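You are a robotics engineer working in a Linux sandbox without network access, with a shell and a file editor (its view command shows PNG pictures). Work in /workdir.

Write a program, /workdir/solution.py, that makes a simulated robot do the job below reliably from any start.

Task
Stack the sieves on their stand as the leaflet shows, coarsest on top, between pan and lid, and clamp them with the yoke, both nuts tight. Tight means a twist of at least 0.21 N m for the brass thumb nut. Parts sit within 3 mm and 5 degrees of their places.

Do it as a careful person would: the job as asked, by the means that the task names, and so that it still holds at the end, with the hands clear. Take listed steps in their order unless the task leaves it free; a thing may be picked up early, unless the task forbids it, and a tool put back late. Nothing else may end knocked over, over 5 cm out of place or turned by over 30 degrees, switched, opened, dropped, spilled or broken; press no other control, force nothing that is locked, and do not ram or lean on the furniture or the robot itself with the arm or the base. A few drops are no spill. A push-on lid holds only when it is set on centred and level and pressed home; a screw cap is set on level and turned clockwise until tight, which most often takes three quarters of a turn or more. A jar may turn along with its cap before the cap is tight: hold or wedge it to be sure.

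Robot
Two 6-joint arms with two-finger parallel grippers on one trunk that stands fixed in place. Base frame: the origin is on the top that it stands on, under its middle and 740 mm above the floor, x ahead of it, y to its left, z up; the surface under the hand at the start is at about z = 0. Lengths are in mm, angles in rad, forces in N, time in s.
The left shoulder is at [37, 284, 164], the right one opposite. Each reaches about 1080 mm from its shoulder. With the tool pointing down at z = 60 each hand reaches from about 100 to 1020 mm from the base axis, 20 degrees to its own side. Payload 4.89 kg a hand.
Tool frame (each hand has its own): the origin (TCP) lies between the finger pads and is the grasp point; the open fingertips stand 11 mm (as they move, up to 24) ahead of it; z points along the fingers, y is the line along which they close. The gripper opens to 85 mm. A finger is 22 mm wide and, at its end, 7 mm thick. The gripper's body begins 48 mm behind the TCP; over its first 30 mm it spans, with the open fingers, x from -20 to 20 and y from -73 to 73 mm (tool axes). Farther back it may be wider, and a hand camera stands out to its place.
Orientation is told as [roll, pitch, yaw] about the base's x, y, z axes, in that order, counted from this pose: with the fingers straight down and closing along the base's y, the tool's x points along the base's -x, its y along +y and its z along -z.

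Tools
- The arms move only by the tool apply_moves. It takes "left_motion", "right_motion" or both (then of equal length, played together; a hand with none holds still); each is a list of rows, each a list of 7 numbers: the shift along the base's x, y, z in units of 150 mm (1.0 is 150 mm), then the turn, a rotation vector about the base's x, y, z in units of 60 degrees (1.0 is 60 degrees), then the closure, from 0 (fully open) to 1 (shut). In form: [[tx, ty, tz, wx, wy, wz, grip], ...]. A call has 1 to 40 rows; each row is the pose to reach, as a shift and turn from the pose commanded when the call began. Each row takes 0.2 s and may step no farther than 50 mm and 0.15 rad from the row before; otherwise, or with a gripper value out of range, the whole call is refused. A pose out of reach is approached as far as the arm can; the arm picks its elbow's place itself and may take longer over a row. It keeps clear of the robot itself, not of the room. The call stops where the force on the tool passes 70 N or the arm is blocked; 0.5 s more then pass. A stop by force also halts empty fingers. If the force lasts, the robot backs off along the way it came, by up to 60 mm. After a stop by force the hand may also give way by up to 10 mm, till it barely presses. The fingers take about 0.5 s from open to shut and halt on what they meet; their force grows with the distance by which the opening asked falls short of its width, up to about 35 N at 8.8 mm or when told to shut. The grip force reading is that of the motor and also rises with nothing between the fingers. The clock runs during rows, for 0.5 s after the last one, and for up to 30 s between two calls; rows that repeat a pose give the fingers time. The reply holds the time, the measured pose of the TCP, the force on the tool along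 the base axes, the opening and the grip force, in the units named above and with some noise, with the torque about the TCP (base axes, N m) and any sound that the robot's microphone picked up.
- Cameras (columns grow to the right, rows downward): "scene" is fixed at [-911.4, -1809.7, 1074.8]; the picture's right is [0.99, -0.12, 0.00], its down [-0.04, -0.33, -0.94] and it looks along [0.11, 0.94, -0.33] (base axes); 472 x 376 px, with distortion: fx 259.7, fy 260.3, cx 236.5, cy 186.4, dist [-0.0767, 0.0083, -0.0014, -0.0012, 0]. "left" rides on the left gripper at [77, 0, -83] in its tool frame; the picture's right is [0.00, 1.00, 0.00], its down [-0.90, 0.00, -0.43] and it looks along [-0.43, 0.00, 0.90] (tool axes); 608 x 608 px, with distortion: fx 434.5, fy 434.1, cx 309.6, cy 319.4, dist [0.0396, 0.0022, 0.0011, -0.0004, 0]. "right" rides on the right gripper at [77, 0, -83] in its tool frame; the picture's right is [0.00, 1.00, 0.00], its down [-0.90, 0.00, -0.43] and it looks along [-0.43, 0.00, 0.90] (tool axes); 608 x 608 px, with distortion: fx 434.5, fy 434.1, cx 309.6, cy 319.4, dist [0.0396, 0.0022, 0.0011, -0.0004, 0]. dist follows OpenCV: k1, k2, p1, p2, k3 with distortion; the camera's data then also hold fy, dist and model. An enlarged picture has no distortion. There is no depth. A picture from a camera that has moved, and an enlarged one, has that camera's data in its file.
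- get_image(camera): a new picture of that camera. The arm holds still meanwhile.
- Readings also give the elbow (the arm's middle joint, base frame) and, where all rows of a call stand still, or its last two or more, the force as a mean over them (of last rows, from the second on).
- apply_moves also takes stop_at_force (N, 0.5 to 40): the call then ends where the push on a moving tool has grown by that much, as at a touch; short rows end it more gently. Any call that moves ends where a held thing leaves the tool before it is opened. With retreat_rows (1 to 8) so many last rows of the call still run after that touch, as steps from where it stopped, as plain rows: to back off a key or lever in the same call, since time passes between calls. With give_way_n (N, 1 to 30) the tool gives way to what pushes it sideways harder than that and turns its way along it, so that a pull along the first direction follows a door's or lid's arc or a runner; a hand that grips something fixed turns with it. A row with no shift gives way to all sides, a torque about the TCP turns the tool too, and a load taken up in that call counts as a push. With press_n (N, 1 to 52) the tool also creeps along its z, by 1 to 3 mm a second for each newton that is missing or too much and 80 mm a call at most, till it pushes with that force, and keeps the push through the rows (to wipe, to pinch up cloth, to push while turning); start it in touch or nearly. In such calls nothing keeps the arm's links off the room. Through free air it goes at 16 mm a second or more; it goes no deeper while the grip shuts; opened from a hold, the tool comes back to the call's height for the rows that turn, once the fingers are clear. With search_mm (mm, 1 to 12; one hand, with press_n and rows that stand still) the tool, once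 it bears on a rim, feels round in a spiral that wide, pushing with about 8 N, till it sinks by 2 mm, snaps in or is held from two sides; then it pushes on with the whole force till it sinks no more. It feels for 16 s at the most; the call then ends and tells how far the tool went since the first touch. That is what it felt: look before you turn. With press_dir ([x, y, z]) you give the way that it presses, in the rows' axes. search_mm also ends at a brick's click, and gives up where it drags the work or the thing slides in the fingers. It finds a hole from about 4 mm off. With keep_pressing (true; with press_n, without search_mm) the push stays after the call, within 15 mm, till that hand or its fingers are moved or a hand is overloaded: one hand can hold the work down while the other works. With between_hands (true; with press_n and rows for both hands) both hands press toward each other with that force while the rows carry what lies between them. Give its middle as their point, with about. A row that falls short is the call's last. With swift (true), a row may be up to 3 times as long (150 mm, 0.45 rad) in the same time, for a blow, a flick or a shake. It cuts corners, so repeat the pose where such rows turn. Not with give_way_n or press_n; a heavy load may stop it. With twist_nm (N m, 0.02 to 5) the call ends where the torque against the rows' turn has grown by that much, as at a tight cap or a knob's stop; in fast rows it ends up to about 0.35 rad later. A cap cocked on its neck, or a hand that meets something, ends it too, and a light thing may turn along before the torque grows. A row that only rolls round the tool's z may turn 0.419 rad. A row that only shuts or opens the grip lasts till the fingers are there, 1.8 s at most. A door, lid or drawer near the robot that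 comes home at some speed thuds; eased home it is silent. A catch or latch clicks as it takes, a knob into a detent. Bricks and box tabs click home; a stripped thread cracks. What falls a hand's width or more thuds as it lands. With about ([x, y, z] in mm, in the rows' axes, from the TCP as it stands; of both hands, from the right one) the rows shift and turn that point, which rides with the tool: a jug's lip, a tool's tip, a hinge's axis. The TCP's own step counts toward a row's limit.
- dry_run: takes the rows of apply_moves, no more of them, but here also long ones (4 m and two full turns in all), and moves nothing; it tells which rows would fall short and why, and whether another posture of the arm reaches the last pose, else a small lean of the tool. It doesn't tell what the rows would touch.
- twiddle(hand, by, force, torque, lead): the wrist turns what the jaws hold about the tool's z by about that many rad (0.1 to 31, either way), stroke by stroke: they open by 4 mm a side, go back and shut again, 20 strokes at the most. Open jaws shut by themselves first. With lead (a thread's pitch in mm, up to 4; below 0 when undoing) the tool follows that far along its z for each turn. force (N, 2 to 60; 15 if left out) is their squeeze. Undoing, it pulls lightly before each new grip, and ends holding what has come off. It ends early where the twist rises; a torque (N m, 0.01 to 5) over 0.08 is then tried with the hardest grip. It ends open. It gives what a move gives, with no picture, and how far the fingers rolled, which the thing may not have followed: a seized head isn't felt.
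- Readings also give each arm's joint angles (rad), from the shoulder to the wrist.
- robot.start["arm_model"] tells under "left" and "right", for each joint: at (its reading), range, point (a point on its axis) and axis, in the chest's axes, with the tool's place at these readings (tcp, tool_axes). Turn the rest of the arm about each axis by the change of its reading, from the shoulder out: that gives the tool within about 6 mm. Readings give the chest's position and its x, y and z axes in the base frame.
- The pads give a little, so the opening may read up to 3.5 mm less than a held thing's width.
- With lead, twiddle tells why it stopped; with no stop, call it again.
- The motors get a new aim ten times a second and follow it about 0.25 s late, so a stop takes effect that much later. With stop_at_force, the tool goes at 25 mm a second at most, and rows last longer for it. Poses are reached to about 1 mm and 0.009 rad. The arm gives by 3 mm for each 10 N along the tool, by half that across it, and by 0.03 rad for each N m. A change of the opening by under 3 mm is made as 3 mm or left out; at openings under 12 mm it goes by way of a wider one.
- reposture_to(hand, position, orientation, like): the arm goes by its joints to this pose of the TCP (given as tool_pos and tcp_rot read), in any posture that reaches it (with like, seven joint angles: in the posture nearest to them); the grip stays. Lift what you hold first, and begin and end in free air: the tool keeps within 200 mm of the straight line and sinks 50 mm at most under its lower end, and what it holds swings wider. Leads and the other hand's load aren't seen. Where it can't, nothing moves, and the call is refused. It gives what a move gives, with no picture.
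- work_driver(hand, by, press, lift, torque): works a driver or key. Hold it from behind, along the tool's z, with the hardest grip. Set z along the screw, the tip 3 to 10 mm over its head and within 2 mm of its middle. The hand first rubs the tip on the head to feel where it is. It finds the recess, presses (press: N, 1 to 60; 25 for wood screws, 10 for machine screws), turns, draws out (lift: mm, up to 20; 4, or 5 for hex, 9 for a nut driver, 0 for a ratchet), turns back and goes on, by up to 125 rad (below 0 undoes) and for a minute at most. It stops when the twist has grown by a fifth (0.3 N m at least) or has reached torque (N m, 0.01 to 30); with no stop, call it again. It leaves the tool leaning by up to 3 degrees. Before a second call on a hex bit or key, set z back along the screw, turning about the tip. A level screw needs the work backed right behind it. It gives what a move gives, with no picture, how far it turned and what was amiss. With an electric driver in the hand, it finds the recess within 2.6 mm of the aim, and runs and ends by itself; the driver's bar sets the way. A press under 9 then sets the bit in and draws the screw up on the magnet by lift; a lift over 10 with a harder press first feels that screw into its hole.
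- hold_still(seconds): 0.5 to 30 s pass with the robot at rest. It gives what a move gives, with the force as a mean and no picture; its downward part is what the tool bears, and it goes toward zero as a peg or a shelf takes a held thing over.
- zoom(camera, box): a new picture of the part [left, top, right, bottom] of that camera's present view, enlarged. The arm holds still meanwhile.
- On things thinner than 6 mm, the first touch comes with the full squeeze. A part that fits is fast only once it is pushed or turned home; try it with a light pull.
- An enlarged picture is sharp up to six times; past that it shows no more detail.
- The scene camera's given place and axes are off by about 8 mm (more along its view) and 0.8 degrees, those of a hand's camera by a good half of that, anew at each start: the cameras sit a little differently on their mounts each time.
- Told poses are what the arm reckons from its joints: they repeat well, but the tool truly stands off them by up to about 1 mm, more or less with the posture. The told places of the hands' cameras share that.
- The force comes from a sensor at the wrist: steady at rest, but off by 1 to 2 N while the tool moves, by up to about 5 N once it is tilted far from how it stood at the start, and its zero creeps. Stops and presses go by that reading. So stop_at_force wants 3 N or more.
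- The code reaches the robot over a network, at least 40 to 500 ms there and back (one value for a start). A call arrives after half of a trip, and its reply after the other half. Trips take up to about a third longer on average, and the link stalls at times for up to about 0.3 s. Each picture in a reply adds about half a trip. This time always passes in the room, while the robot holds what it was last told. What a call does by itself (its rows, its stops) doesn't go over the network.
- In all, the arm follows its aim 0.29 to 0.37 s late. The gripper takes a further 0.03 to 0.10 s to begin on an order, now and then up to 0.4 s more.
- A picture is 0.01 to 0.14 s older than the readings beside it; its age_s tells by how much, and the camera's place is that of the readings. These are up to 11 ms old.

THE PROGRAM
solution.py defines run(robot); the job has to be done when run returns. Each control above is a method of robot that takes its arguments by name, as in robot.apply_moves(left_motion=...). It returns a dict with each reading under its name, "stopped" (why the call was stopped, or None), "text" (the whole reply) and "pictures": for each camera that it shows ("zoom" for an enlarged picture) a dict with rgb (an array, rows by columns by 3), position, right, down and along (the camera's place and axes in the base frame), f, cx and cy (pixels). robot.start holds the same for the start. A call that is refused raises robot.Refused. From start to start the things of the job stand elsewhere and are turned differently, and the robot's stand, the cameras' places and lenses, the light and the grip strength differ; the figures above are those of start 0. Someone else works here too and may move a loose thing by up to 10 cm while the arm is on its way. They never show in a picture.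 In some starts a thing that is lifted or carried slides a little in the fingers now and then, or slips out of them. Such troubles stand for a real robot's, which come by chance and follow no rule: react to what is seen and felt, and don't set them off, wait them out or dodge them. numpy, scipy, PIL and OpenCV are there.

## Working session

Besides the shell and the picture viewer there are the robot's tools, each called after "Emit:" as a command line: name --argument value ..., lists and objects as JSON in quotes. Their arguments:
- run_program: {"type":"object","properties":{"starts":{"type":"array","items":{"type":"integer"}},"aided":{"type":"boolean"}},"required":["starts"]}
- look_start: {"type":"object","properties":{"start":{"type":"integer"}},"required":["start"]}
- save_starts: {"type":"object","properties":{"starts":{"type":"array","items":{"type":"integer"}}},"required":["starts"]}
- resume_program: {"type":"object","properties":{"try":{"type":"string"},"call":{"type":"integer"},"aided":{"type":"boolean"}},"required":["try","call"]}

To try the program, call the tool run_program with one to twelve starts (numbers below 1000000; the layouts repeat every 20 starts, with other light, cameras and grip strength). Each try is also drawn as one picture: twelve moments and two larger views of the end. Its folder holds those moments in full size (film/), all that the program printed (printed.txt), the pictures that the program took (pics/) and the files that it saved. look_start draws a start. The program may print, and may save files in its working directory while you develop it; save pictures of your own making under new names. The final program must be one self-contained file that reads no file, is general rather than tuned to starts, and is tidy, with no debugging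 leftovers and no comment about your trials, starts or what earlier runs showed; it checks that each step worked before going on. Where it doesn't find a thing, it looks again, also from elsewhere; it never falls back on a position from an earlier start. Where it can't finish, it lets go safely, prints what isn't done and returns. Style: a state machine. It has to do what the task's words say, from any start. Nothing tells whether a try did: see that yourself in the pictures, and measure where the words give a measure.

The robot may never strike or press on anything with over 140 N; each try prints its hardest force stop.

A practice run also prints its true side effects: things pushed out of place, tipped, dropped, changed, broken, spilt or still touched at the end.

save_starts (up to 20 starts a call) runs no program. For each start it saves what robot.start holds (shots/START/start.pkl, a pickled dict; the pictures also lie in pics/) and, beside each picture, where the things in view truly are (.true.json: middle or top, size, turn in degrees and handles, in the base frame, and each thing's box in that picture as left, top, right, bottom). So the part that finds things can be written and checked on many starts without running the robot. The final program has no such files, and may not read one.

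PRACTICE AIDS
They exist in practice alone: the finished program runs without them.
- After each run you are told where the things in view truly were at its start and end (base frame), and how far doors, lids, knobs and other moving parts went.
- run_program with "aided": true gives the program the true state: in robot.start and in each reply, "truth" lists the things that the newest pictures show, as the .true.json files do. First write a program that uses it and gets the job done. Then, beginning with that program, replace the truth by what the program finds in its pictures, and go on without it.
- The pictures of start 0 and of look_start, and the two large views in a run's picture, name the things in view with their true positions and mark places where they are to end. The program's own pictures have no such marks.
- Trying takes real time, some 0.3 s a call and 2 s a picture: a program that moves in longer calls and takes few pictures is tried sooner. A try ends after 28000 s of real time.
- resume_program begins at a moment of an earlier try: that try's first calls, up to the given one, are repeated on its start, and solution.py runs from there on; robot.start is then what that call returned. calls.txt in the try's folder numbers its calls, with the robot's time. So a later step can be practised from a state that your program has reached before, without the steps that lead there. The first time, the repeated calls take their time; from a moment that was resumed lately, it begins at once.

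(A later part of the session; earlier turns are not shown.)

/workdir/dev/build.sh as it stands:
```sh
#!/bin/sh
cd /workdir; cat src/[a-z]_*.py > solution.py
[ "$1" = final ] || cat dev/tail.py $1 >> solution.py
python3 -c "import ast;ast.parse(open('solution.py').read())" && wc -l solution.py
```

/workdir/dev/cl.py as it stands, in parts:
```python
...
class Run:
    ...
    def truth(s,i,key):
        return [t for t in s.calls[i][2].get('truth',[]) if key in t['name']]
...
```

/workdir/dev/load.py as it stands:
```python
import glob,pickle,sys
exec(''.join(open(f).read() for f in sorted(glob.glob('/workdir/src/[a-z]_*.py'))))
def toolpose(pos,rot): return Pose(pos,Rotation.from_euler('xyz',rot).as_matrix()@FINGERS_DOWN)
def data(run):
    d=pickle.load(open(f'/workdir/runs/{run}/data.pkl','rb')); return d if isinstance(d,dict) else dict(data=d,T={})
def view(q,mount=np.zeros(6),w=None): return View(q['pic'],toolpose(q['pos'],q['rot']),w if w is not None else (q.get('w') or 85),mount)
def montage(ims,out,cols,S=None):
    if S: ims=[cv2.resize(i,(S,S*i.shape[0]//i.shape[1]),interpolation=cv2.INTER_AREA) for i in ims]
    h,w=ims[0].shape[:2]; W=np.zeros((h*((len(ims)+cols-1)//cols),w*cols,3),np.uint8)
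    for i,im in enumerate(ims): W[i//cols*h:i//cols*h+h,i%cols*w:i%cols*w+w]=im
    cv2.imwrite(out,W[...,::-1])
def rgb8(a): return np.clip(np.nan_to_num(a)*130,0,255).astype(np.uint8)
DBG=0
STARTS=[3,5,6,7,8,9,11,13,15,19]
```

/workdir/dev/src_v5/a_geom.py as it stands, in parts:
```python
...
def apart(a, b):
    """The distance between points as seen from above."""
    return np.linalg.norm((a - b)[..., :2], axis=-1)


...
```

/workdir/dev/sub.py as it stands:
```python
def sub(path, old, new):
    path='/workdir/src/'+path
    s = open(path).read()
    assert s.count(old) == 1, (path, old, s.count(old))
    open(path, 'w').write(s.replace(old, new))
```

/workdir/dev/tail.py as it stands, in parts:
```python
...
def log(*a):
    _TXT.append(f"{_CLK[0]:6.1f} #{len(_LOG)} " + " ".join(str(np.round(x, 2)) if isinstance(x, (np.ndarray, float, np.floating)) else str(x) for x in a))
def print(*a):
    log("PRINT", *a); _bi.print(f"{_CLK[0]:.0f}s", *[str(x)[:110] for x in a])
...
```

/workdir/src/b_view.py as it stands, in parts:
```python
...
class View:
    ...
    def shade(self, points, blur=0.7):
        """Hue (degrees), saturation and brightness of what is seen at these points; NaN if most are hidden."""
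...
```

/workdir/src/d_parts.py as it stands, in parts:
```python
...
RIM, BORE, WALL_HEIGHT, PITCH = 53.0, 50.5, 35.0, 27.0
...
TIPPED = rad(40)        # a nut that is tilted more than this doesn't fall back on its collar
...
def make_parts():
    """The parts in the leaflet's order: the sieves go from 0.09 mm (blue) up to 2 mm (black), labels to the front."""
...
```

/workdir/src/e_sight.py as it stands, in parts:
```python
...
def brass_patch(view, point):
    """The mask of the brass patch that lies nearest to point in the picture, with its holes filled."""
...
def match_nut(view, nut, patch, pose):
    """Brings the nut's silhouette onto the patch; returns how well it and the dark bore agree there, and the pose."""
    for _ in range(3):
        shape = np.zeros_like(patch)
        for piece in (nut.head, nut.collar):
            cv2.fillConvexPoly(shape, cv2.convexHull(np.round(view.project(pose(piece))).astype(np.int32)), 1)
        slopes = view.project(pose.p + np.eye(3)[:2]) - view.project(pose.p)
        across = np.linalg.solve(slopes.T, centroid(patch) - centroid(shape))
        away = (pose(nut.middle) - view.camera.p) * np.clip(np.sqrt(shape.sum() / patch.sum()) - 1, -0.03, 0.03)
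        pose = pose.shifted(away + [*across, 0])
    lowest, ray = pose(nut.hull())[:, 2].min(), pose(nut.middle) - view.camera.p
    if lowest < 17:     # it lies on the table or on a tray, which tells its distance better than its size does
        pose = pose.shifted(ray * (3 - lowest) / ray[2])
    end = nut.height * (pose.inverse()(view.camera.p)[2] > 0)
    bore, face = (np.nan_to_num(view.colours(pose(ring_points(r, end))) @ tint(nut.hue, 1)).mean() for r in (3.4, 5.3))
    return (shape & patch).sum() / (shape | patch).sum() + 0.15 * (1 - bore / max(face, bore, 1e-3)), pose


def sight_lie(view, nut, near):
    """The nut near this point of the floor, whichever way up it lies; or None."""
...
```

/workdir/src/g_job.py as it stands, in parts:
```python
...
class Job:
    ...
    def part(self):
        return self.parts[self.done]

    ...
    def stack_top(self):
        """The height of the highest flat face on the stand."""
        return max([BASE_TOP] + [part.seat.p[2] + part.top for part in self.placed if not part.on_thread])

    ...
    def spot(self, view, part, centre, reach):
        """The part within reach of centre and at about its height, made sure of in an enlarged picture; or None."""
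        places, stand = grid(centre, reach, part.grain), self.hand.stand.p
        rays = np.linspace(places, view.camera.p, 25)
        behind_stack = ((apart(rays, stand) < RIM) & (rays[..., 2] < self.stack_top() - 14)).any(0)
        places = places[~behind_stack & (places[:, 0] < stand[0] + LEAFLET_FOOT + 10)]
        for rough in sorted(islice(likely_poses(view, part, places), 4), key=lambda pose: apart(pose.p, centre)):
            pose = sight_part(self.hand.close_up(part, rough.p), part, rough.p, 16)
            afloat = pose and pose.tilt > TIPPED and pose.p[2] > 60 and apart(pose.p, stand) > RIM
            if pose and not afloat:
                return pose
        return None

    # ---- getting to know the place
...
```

View /workdir/runs/028_start127/film.png

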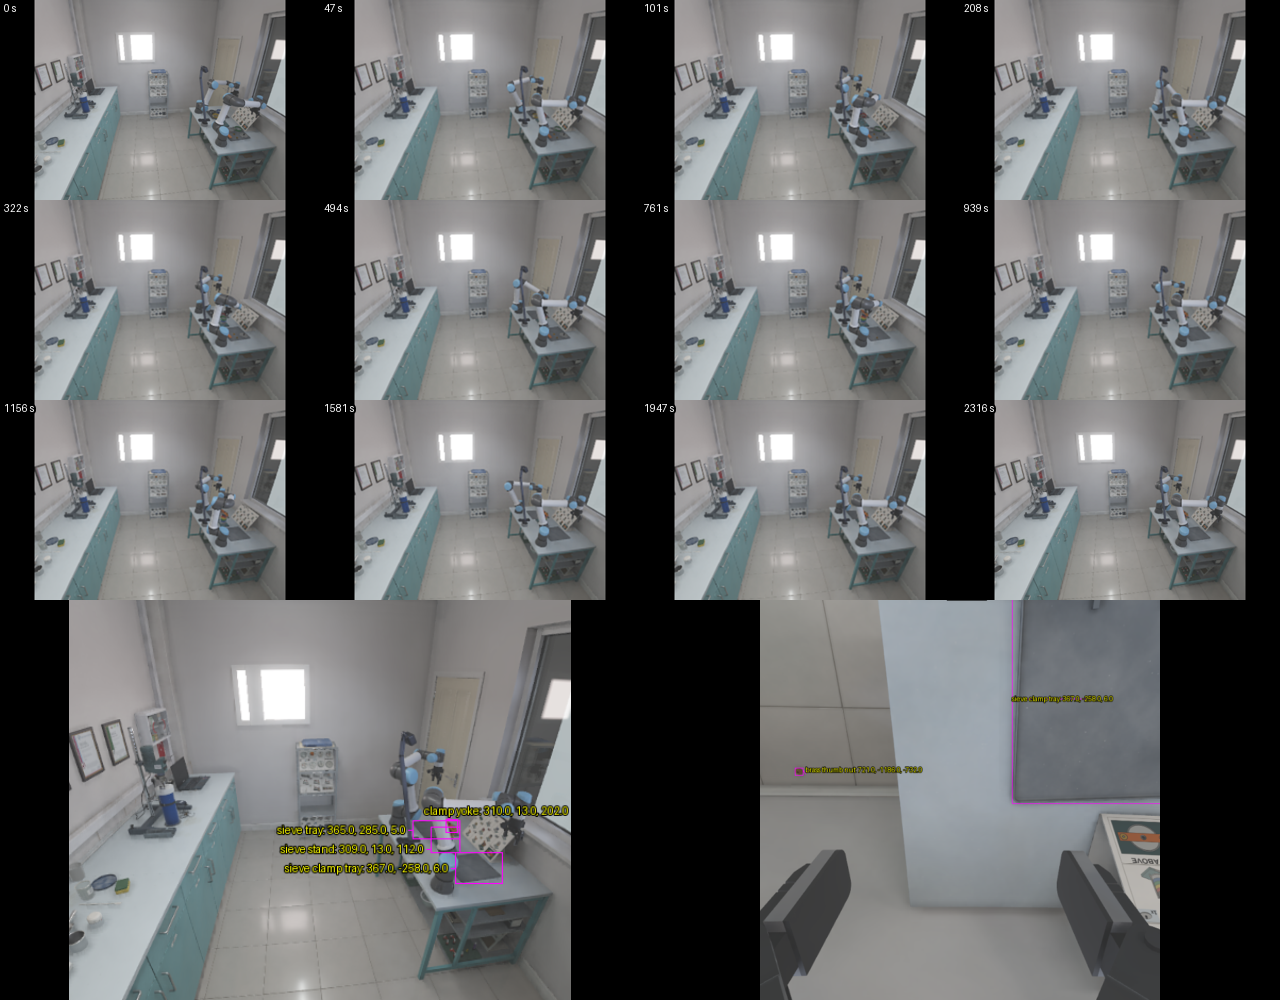

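```bash
cd /workdir && export OMP_NUM_THREADS=1 && grep -n "sight_part second nut" runs/028_start127/log.txt | grep -v None | cut -c1-160 | head -30; grep "FIND second" runs/028_start127/log.txt | cut -c1-100; grep -c "sight_part second nut" runs/028_start127/log.txt; cat dev/t21.py
```

```text
57: 108.1 #74     .sight_part second nut near [ 333. -362.    4.] [ 333.3 -360.7    4. ] yaw 0.0 tilt 0.0
280: 776.5 #452     .sight_part second nut near [ 333. -362.    4.] [ 333.1 -361.     4. ] yaw 0.0 tilt 0.0
290: 824.4 #486     .sight_part second nut near [273. -48. 204.] [250.2 -76.3 200. ] yaw 60.0 tilt 65.0
301: 878.4 #516     .sight_part second nut near [275.  99. 204.] [251.2 102.8 198.9] yaw -45.0 tilt 65.0
303: 899.8 #524     .sight_part second nut near [256.  18.  25.] [284.6 -19.2  13.1] yaw 0.0 tilt 65.0
325:1024.0 #589     .sight_part second nut near [275.  99. 204.] [251.5 102.4 198.8] yaw -45.0 tilt 65.0
329:1060.4 #604     .sight_part second nut near [257.  17.  25.] [286.   30.3  16.9] yaw -60.0 tilt 90.0
352:1192.3 #679     .sight_part second nut near [274.  99. 204.] [250.4 102.1 198.9] yaw -45.0 tilt 65.0
355:1227.2 #692     .sight_part second nut near [273. -49. 204.] [250.5 -76.3 199.3] yaw 60.0 tilt 65.0
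357:1242.9 #701     .sight_part second nut near [256.  17.  25.] [297.8 -31.4  16.9] yaw 180.0 tilt 90.0
367:1347.0 #761     .sight_part second nut near [241.  34. 204.] [226.2  22.1 203. ] yaw -15.0 tilt 90.0
375:1379.6 #775     .sight_part second nut near [271. -74. 204.] [247.4 -80.5 208.8] yaw 75.0 tilt 65.0
377:1402.0 #790     .sight_part second nut near [275. 100. 204.] [251.1 103.3 198.9] yaw -45.0 tilt 65.0
381:1424.8 #800     .sight_part second nut near [256.  17.  25.] [286.2  28.3  16.9] yaw -67.5 tilt 90.0
397:1541.4 #861     .sight_part second nut near [241.  34. 204.] [226.1  21.4 202.9] yaw -15.0 tilt 90.0
398:1541.4 #862     .sight_part second nut near [239.  -5. 204.] [226.2   6.7 202.9] yaw 7.5 tilt 90.0
405:1574.7 #876     .sight_part second nut near [388.  22.  25.] [346.4  44.9  61.8] yaw -105.0 tilt 90.0
406:1590.1 #881     .sight_part second nut near [295. -34.  25.] [280.6 -27.6  22.4] yaw 15.0 tilt 115.0
417:1616.0 #895     .sight_part second nut near [241.  34. 204.] [226.3  22.6 203. ] yaw -15.0 tilt 90.0
424:1643.5 #908     .sight_part second nut near [271. -73. 204.] [247.3 -80.7 208.7] yaw 75.0 tilt 65.0
425:1643.5 #909     .sight_part second nut near [219. -55. 204.] [238.7 -68.7 199.2] yaw 45.0 tilt 65.0
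428:1665.8 #922     .sight_part second nut near [274. 100. 204.] [250.5 102.5 198.8] yaw -45.0 tilt 65.0
431:1698.8 #936     .sight_part second nut near [256.  17.  25.] [285.2 -19.3  13.1] yaw 0.0 tilt 65.0
445:1803.2 #995     .sight_part second nut near [240.  33. 204.] [225.8  21.  203. ] yaw -15.0 tilt 90.0
452:1831.4 #1008     .sight_part second nut near [273. -49. 204.] [248.5 -75.1 199.3] yaw 45.0 tilt 65.0
455:1850.8 #1021     .sight_part second nut near [274.  99. 204.] [250.  101.5 198.8] yaw -45.0 tilt 65.0
458:1879.8 #1031     .sight_part second nut near [296. -92. 204.] [338.1 -76.6 203.1] yaw 112.5 tilt 90.0
459:1891.1 #1036     .sight_part second nut near [255.  17.  25.] [286.6  30.   16.9] yaw -67.5 tilt 90.0
474:1998.9 #1096     .sight_part second nut near [241.  34. 204.] [226.5  21.4 203. ] yaw -15.0 tilt 90.0
475:1998.9 #1097     .sight_part second nut near [241.  34. 204.] [226.4  21.4 203. ] yaw -15.0 tilt 90.0
 776.5 #452 FIND second nut [ 333.1 -361.     4. ] yaw 0.0 tilt 0.0 T [([333.0, -362.0, 12.0], 92.0,
 950.2 #550 FIND second nut [284.6 -19.2  13.1] yaw 0.0 tilt 65.0 T [([307.0, -59.0, 217.0], -103.0,
1130.0 #649 FIND second nut [286.   30.3  16.9] yaw -60.0 tilt 90.0 T [([721.0, -1186.0, -732.0], -9
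1325.9 #749 FIND second nut [297.8 -31.4  16.9] yaw 180.0 tilt 90.0 T [([721.0, -1186.0, -732.0], -9
1507.6 #846 FIND second nut [286.2  28.3  16.9] yaw -67.5 tilt 90.0 T [([721.0, -1186.0, -732.0], -9
1590.1 #881 FIND second nut [280.6 -27.6  22.4] yaw 15.0 tilt 115.0 T [([307.0, -59.0, 217.0], -103.
1772.2 #981 FIND second nut [285.2 -19.3  13.1] yaw 0.0 tilt 65.0 T [([721.0, -1186.0, -732.0], -96.
1967.7 #1081 FIND second nut [286.6  30.   16.9] yaw -67.5 tilt 90.0 T [([721.0, -1186.0, -732.0], -
2149.5 #1181 FIND second nut [284.1  28.6  16.9] yaw -60.0 tilt 90.0 T [([307.0, -59.0, 217.0], -103
2313.3 #1280 FIND second nut None T [([721.0, -1186.0, -732.0], -96.0, 180)] cpu 66.2
183
exec(open('/workdir/dev/cl.py').read())
ims=[]
for a in sys.argv[1:]:
    r,i=a.split(':'); i=int(i); R=Run(r); n=R.note(i); v=R.nview(i); part=make_parts()[n['done']]; tool=R.state(i,n['hand'])[0]
    im=rgb8(v.image); im[v.clear==0]//=2
    if n['state'] in('carry','aim'):
        ex=tool@n['gripped']; h=sight_held(v,part,tool,n['gripped']); still,sh=fit_sideways(v,part,ex)
        print(a,'still',round(sh,2),np.round((still.p-ex.p)@tool.R,1),'res',h and np.round(h.p-n['gripped'].p,1))
        ps=[(ex,(0,255,0)),(h and tool@h,(255,0,255))]
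    else:
        tp,_=tpose(R,i,part.name,part.height); p=sight_part(v,part,tp,12); ps=[(Pose(tp),(0,255,0)),(p,(255,0,255))]
        print(a,p and np.round(p.p-tp,1),p and fit_sideways(v,part,p)[1])
    for p,c in ps:
        if p:
            pts,ok=part.outline.edge(p.inverse()(v.camera.p))
            for u in v.project(p(pts[ok])): cv2.circle(im,tuple(np.round(u).astype(int).tolist()),1,c,-1)
    ims.append(im)
montage(ims,'/workdir/pics/m.png',3,608)
```

```bash
cd /workdir && export OMP_NUM_THREADS=1 && cat > dev/t73.py <<'EOF'
exec(open('/workdir/dev/cl.py').read())
R=Run(sys.argv[1]); ims=[]
for a in sys.argv[2:]:
    i=int(a)-1
    l=[l for l in R.log if f'#{a} ' in l and 'sight_part' in l][0]; near=np.array(re.search(r'near \[([^\]]*)\]',l)[1].split(),float)
    v=R.nview(i); part=make_parts()[9]; im=rgb8(v.image); patch=brass_patch(v,near+part.middle)
    cv2.drawContours(im,cv2.findContours(patch,cv2.RETR_EXTERNAL,cv2.CHAIN_APPROX_NONE)[0],-1,(255,0,255),2); ims.append(im)
    p=sight_lie(v,part,near); print(a,im.shape,p and (np.round(p.p),match_nut(v,part,patch,p)[0],np.round(v.shade(p(part.skin)),2)))
montage(ims,'/workdir/pics/m.png',4,380)
EOF
python3 dev/t73.py 028_start127 486 516 524 604 701 761 876 881
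```

```text
486 (608, 608, 3) (array([250., -76., 200.]), np.float64(9.366746192946811), array([-2.19,  0.36,  1.  ]))
516 (608, 608, 3) (array([251., 103., 199.]), np.float64(0.5917984751742595), array([2.22, 0.55, 0.84]))
524 (608, 608, 3) (array([285., -19.,  13.]), np.float64(67.34561684921577), array([-129.46,    0.2 ,    1.09]))
604 (608, 608, 3) (array([286.,  30.,  17.]), np.float64(31.42291418050346), array([37.51,  0.1 ,  0.92]))
701 (608, 608, 3) (array([298., -31.,  17.]), np.float64(63.639196842733185), array([40.82,  0.08,  1.04]))
761 (608, 608, 3) (array([226.,  22., 203.]), np.float64(0.2608154458951095), array([1.5 , 0.27, 0.96]))
876 (608, 608, 3) (array([346.,  45.,  62.]), np.float64(5.831986756753927), array([25.74,  0.4 ,  0.87]))
881 (608, 608, 3) (array([281., -28.,  22.]), np.float64(11.778421843401516), array([40.97,  0.28,  1.2 ]))
```

View /workdir/pics/m.png

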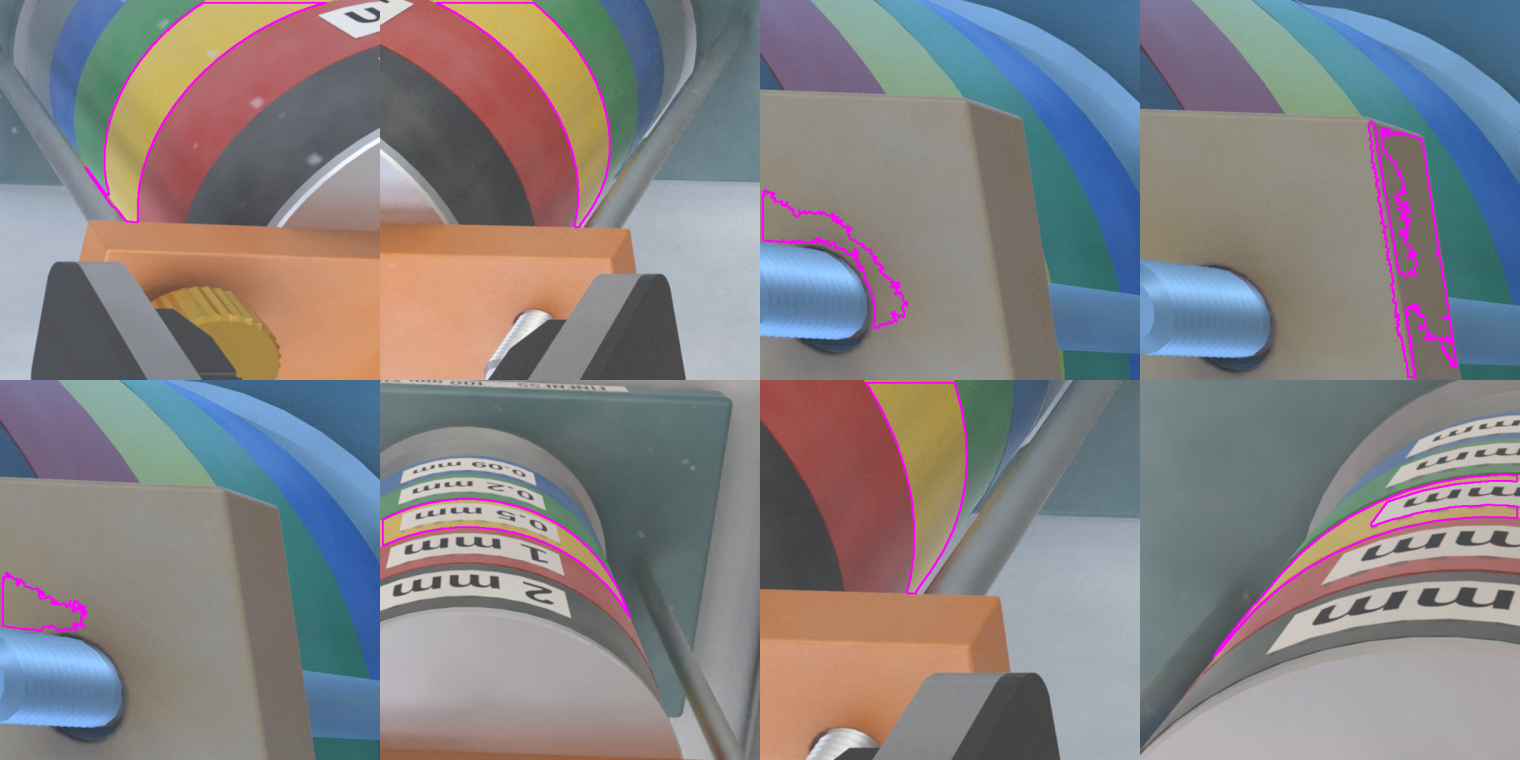

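```bash
cd /workdir && export OMP_NUM_THREADS=1 && python3 - <<'EOF'
exec(open('/workdir/dev/sub.py').read())
sub('e_sight.py','''    return (shape & patch).sum() / (shape | patch).sum() + 0.15 * (1 - bore / max(face, bore, 1e-3)), pose
''','''    dark_bore = np.clip(1 - bore / max(face, 1e-3), 0, 1)
    return (shape & patch).sum() / (shape | patch).sum() + 0.15 * dark_bore, pose
''')
sub('g_job.py','''            afloat = pose and pose.tilt > TIPPED and pose.p[2] > 60 and apart(pose.p, stand) > RIM
            if pose and not afloat:
                return pose
        return None
''','''            if pose and self.could_lie(pose):
                return pose
        return None

    def could_lie(self, pose):
        """Whether a loose part could be there, being neither inside the stack nor tipped in mid-air."""
        if apart(pose.p, self.hand.stand.p) < RIM:
            return pose.p[2] > self.stack_top() - 25
        return pose.tilt < TIPPED or pose.p[2] < 60
''')
EOF
python3 dev/t73.py 028_start127 486 516 524 604 701 761 876 881; grep -h "the held thing left" runs/0[12]*/log.txt | grep -c PRINT;  for f in runs/01[6-9]*/log.txt runs/02*/log.txt; do grep -B1 "PRINT.*the held thing left" $f | grep -v "PRINT\|^--" | awk -v f=$f '{print f, $0}' | sed 's/held.* at / at /; s/cpu.*//; s#runs/##; s#/log.txt##' | cut -c1-170; done
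```

```text
486 (608, 608, 3) None
516 (608, 608, 3) None
524 (608, 608, 3) None
604 (608, 608, 3) None
701 (608, 608, 3) None
761 (608, 608, 3) None
876 (608, 608, 3) None
881 (608, 608, 3) None
24
016_start109  750.0 #444 CARRY second nut  at [ 323.9 -404.5  219.3] yaw 0.1 tilt 0.1 w 0.0 T [([315.0, -118.0, 217.0], -51.0, 0), ([396.0, -522.0, 10.0], 140.0, 171)] 
017_start103  436.9 #325 CARRY lid  at [ 461.7 -383.3   34.7] yaw 0.0 tilt 0.4 w 0.0 T [([462.0, -384.0, 23.0], -90.0, 0)] 
017_start103  501.0 #372 CARRY yoke  at [ 234.8 -315.9  187.7] yaw 90.2 tilt 0.2 w 0.0 T [([236.0, -314.0, 17.0], -93.0, 0)] 
017_start113   79.6 #85 CARRY pan  at [ 277.4 -194.7   33.8] yaw 131.9 tilt 0.2 w 0.0 T [([276.0, -194.0, 22.0], -89.0, 0)] 
017_start113  193.1 #181 CARRY pan  at [ 279.6 -188.9   33.8] yaw 35.9 tilt 0.1 w 0.0 T [([279.0, -189.0, 22.0], -89.0, 0)] 
017_start113  294.3 #262 CARRY green sieve  at [ 411.6 -195.4   34.3] yaw 167.0 tilt 0.0 w 0.0 T [([407.0, -196.0, 22.0], -102.0, 0)] 
019_start116  738.9 #586 SET_ASIDE first nut  T [([218.0, -298.0, 16.0], 20.0, 162), ([413.0, -209.0, 24.0], -129.0, 90)] 
020_start111  806.4 #581 SET_ASIDE first nut  T [([160.0, -424.0, 8.0], 71.0, 180), ([281.0, 330.0, 17.0], -9.0, 90)] 
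020_start111  835.2 #602 SET_ASIDE first nut  T [([160.0, -424.0, 8.0], 71.0, 180), ([297.0, 328.0, 17.0], -8.0, 90)] 
020_start116  114.5 #84 CARRY pan  at [ 331.  -252.   142.7] yaw 132.0 tilt 0.1 w 0.0 T [([308.0, -226.0, 25.0], -89.0, 4)] 
021_start118  448.0 #329 CARRY yoke  at [ 232.8 -314.4   39.7] yaw 88.9 tilt 0.1 w 0.0 T [([233.0, -315.0, 17.0], -91.0, 0)] 
021_start122  439.1 #264 CARRY lid  at [ 459.  -329.5  171.2] yaw 12.0 tilt 0.3 w 0.0 T [([461.0, -333.0, 23.0], -90.0, 0)] 
021_start123  624.4 #389 CARRY first nut  at [ 325.6 -357.7   34.2] yaw 60.0 tilt 0.0 w 0.0 T [([327.0, -354.0, 12.0], 110.0, 0), ([327.0, -417.0, 12.0], 90.0, 0)] 
021_start127  456.3 #301 CARRY lid  at [ 465.1 -321.5   34.2] yaw 12.0 tilt 0.1 w 0.0 T [([466.0, -322.0, 23.0], -89.0, 0)] 
025_start137  455.9 #303 CARRY lid  at [ 366.5 -152.2  255.1] yaw 33.6 tilt 0.4 w 0.0 T [([383.0, -196.0, 27.0], -52.0, 5)] 
025_start137  486.2 #330 CARRY lid  at [ 381.5 -191.6  139.4] yaw 48.2 tilt 5.5 w 0.0 T [([379.0, -195.0, 27.0], -53.0, 5)] 
026_start165  218.0 #146 CARRY green sieve  at [ 462.8 -300.8   33.9] yaw 168.0 tilt 0.0 w 0.0 T [([463.0, -301.0, 22.0], -102.0, 0)] 
027_start147  418.6 #309 CARRY yoke  at [ 235.9 -263.1   40.4] yaw 92.2 tilt 0.3 w 0.0 T [([236.0, -263.0, 17.0], -87.0, 0)] 
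028_start127  375.6 #258 CARRY yellow sieve  at [295.6 216.2  34.6] yaw -176.0 tilt 0.0 w 0.0 T [([292.0, 216.0, 22.0], -86.0, 0)] 
028_start127  795.6 #462 CARRY second nut  at [ 331.4 -360.9  263.7] yaw 12.0 tilt 0.1 w 0.0 T [([237.0, -623.0, 19.0], 33.0, 108)] 
028_start140  399.9 #292 CARRY lid  at [ 460.7 -380.5  163.8] yaw -0.1 tilt 0.1 w 0.0 T [([461.0, -380.0, 23.0], -91.0, 0)] 
028_start149  516.1 #334 CARRY first nut  at [ 328.8 -345.4  139.8] yaw 60.0 tilt 0.2 w 0.0 T [([280.0, -338.0, 12.0], 54.0, 180), ([327.0, -404.0, 12.0], 90.0, 0)] 
```

```bash
cd /workdir && export OMP_NUM_THREADS=1 && cat > dev/t74.py <<'EOF'
exec(open('/workdir/dev/cl.py').read())
import glob
nut=make_parts()[9]
for f in sorted(glob.glob('/workdir/runs/0[12][0-9]_*/log.txt')):
    name=f.split('/')[-2]
    if int(name[:3])<16 or name=='028_start127': continue
    L=[m for m in re.finditer(r'#(\d+) +\.sight_part \w+ nut near \[([^\]]*)\] \[([^\]]*)\] yaw (\S+) tilt (\S+)',open(f).read()) if float(m[5])>40]
    if not L: continue
    R=Run(name)
    for m in L[:6]:
        i=int(m[1])-1; near=np.array(m[2].split(),float); v=R.nview(i); patch=brass_patch(v,near+nut.middle)
        p=sight_lie(v,nut,near)
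        print(name,i,'was',m[3],m[4],m[5],'now',p and (np.round(p.p),round(np.degrees(p.yaw)),round(np.degrees(p.tilt)),round(match_nut(v,nut,patch,p)[0],2)),[(t['centre'],t['tilt']) for t in R.truth(i,'nut')])
EOF
python3 dev/t74.py | cut -c1-230
```

```text
018_start107 333 was  385.7 -340.7   21.9 0.0 180.0 now (array([ 387., -341.,   19.]), 0, 180, np.float64(1.11)) [([386.0, -341.0, 12.0], 180), ([333.0, -362.0, 12.0], 0)]
018_start107 337 was  385.7 -340.9   21.1 0.0 180.0 now (array([ 387., -341.,   19.]), 0, 180, np.float64(1.11)) [([386.0, -341.0, 12.0], 180), ([333.0, -362.0, 12.0], 0)]
018_start107 357 was 418.4 235.6  22.4 45.0 90.0 now (array([421., 236.,  17.]), 45, 90, np.float64(0.97)) [([427.0, 242.0, 17.0], 90), ([333.0, -362.0, 12.0], 0)]
019_start106 353 was  378.  -362.8   22.2 0.0 180.0 now (array([ 379., -363.,   19.]), 0, 180, np.float64(1.11)) [([231.0, -379.0, 12.0], 180), ([378.0, -363.0, 12.0], 180)]
019_start106 357 was  377.1 -362.6   22.  0.0 180.0 now (array([ 378., -363.,   19.]), 0, 180, np.float64(1.1)) [([231.0, -379.0, 12.0], 180), ([378.0, -363.0, 12.0], 180)]
019_start106 375 was  335.1 -248.    23.9 142.5 90.0 now (array([ 338., -248.,   17.]), 142, 90, np.float64(0.97)) [([231.0, -379.0, 12.0], 180), ([331.0, -243.0, 17.0], 90)]
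019_start106 486 was  232.3 -377.8   22.8 0.0 180.0 now (array([ 232., -379.,   19.]), 0, 180, np.float64(1.11)) [([231.0, -379.0, 12.0], 180)]
019_start106 495 was  231.6 -378.1   23.3 0.0 180.0 now (array([ 233., -378.,   19.]), 0, 180, np.float64(1.12)) [([231.0, -379.0, 12.0], 180), ([150.0, -405.0, 8.0], 180)]
019_start106 513 was  330.1 -250.6   26.  142.5 90.0 now (array([ 334., -250.,   17.]), 142, 90, np.float64(0.96)) [([326.0, -246.0, 17.0], 90), ([150.0, -405.0, 8.0], 180)]
019_start107 356 was  345.  -294.2   21.9 0.0 180.0 now (array([ 346., -294.,   19.]), 0, 180, np.float64(1.12)) [([345.0, -294.0, 12.0], 180), ([333.0, -362.0, 12.0], 0)]
019_start107 360 was  344.4 -294.1   21.9 0.0 180.0 now (array([ 346., -294.,   19.]), 0, 180, np.float64(1.11)) [([345.0, -294.0, 12.0], 180), ([333.0, -362.0, 12.0], 0)]
019_start107 378 was  334.6 -195.1   23.2 142.5 90.0 now (array([ 337., -195.,   17.]), 142, 90, np.float64(0.98)) [([330.0, -190.0, 17.0], 90), ([333.0, -362.0, 12.0], 0)]
019_start107 428 was  351.3 -239.4   21.1 -7.5 90.0 now (array([ 353., -239.,   17.]), -8, 90, np.float64(0.99)) [([361.0, -240.0, 17.0], 90), ([333.0, -362.0, 12.0], 0)]
019_start107 446 was  318.1 -199.7   22.1 45.0 90.0 now (array([ 320., -200.,   17.]), 45, 90, np.float64(0.97)) [([326.0, -193.0, 17.0], 90), ([333.0, -362.0, 12.0], 0)]
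019_start107 517 was  225.3 -267.2   23.  82.5 90.0 now (array([ 226., -267.,   17.]), 82, 90, np.float64(0.95)) [([256.0, -373.0, 12.0], 0), ([226.0, -258.0, 17.0], 90)]
019_start116 390 was  307.  -331.7   22.5 0.0 180.0 now (array([ 308., -331.,   19.]), 0, 180, np.float64(1.11)) [([307.0, -331.0, 12.0], 180), ([315.0, -419.0, 12.0], 0)]
019_start116 394 was  307.2 -331.4   22.5 0.0 180.0 now (array([ 309., -331.,   19.]), 0, 180, np.float64(1.11)) [([307.0, -331.0, 12.0], 180), ([315.0, -419.0, 12.0], 0)]
019_start116 412 was  338.7 -255.1   22.5 150.0 90.0 now (array([ 341., -255.,   17.]), 150, 90, np.float64(0.96)) [([332.0, -251.0, 17.0], 90), ([315.0, -419.0, 12.0], 0)]
019_start116 527 was  374.4 -344.7   12.6 -7.5 43.0 now (array([ 376., -345.,    8.]), -8, 43, np.float64(1.06)) [([218.0, -298.0, 16.0], 162), ([380.0, -346.0, 15.0], 44)]
019_start116 572 was  345.8 -275.7   24.5 -37.5 90.0 now (array([ 349., -274.,   17.]), -38, 90, np.float64(0.96)) [([218.0, -298.0, 16.0], 162), ([354.0, -279.0, 17.0], 90)]
019_start116 576 was  346.9 -274.    22.5 -37.5 90.0 now (array([ 349., -274.,   17.]), -38, 90, np.float64(0.98)) [([218.0, -298.0, 16.0], 162), ([354.0, -279.0, 17.0], 90)]
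020_start107 334 was  346.  -292.6   16.8 0.0 180.0 now (array([ 346., -293.,   19.]), 0, 180, np.float64(1.12)) [([344.0, -292.0, 12.0], 180), ([333.0, -362.0, 12.0], 0)]
020_start107 338 was  346.6 -292.4   16.7 0.0 180.0 now (array([ 346., -292.,   19.]), 0, 180, np.float64(1.11)) [([344.0, -292.0, 12.0], 180), ([333.0, -362.0, 12.0], 0)]
020_start107 356 was  338.4 -198.5   20.2 142.5 90.0 now (array([ 340., -198.,   17.]), 142, 90, np.float64(0.97)) [([332.0, -193.0, 17.0], 90), ([333.0, -362.0, 12.0], 0)]
020_start107 426 was  286.  -352.9   17.6 0.0 180.0 now (array([ 286., -353.,   19.]), 0, 180, np.float64(1.11)) [([285.0, -352.0, 12.0], 180), ([333.0, -362.0, 12.0], 0)]
020_start107 445 was  301.  -323.4   17.1 0.0 180.0 now (array([ 300., -323.,   19.]), 0, 180, np.float64(1.12)) [([285.0, -352.0, 12.0], 180), ([299.0, -323.0, 12.0], 180)]
020_start107 446 was  286.1 -353.2   16.5 0.0 180.0 now (array([ 286., -353.,   19.]), 0, 180, np.float64(1.11)) [([285.0, -352.0, 12.0], 180), ([299.0, -323.0, 12.0], 180)]
020_start111 366 was  156.1 -422.4    4.7 -60.0 140.0 now (array([ 158., -418.,   24.]), -45, 140, np.float64(1.06)) [([160.0, -424.0, 8.0], 180)]
020_start111 398 was  349.  -125.4  203.2 120.0 90.0 now None []
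020_start111 404 was 257.5 -97.1 203.1 75.0 90.0 now None []
020_start111 417 was   57.6 -296.8   21.5 112.5 90.0 now (array([  57., -299.,   17.]), 112, 90, np.float64(1.04)) [([51.0, -292.0, 13.0], 90)]
020_start111 422 was   63.1 -300.7   -2.7 112.5 90.0 now (array([  55., -301.,   17.]), 112, 90, np.float64(0.91)) [([51.0, -292.0, 13.0], 90)]
020_start111 447 was 296.5 175.1  28.6 97.5 90.0 now (array([301., 176.,  17.]), 98, 90, np.float64(0.94)) [([160.0, -424.0, 8.0], 180), ([301.0, 182.0, 17.0], 90)]
020_start116 343 was  342.1 -354.9   18.3 7.5 90.0 now (array([ 343., -355.,   17.]), 7, 90, np.float64(0.97)) [([349.0, -354.0, 17.0], 90), ([315.0, -419.0, 12.0], 0)]
020_start116 371 was 288.1 158.2  18.9 60.0 90.0 now (array([289., 158.,  17.]), 60, 90, np.float64(0.96)) [([294.0, 165.0, 17.0], 90), ([315.0, -419.0, 12.0], 0)]
020_start116 375 was 287.9 158.4  18.5 60.0 90.0 now (array([289., 158.,  17.]), 60, 90, np.float64(0.96)) [([294.0, 165.0, 17.0], 90), ([315.0, -419.0, 12.0], 0)]
020_start116 475 was 219.  143.9  19.9 -22.5 90.0 now (array([219., 143.,  17.]), -22, 90, np.float64(0.95)) [([228.0, 140.0, 17.0], 90), ([315.0, -419.0, 12.0], 0)]
020_start116 479 was 218.9 144.   18.2 -22.5 90.0 now (array([219., 144.,  17.]), -22, 90, np.float64(1.0)) [([228.0, 140.0, 17.0], 90), ([315.0, -419.0, 12.0], 0)]
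020_start116 556 was 245.1  49.5 198.6 -45.0 65.0 now None [([461.0, -41.0, 13.0], 90), ([315.0, -419.0, 12.0], 0)]
028_start149 339 was  281.2 -338.1   19.  0.0 180.0 now (array([ 281., -338.,   19.]), 0, 180, np.float64(1.11)) [([280.0, -338.0, 12.0], 180), ([327.0, -404.0, 12.0], 0)]
028_start149 343 was  281.4 -337.8   19.  0.0 180.0 now (array([ 281., -338.,   19.]), 0, 180, np.float64(1.11)) [([280.0, -338.0, 12.0], 180), ([327.0, -404.0, 12.0], 0)]
028_start149 371 was 312.8 176.2  16.9 180.0 90.0 now (array([313., 176.,  17.]), 180, 90, np.float64(1.0)) [([305.0, 176.0, 17.0], 90), ([327.0, -404.0, 12.0], 0)]
028_start149 401 was 295.9 298.2  16.9 75.0 90.0 now (array([296., 298.,  17.]), 75, 90, np.float64(0.94)) [([298.0, 305.0, 17.0], 90), ([327.0, -404.0, 12.0], 0)]
```

```bash
cd /workdir && sh dev/build.sh && rm -rf dev/src_v6 && cp -r src dev/src_v6
```

```text
1735 solution.py
```

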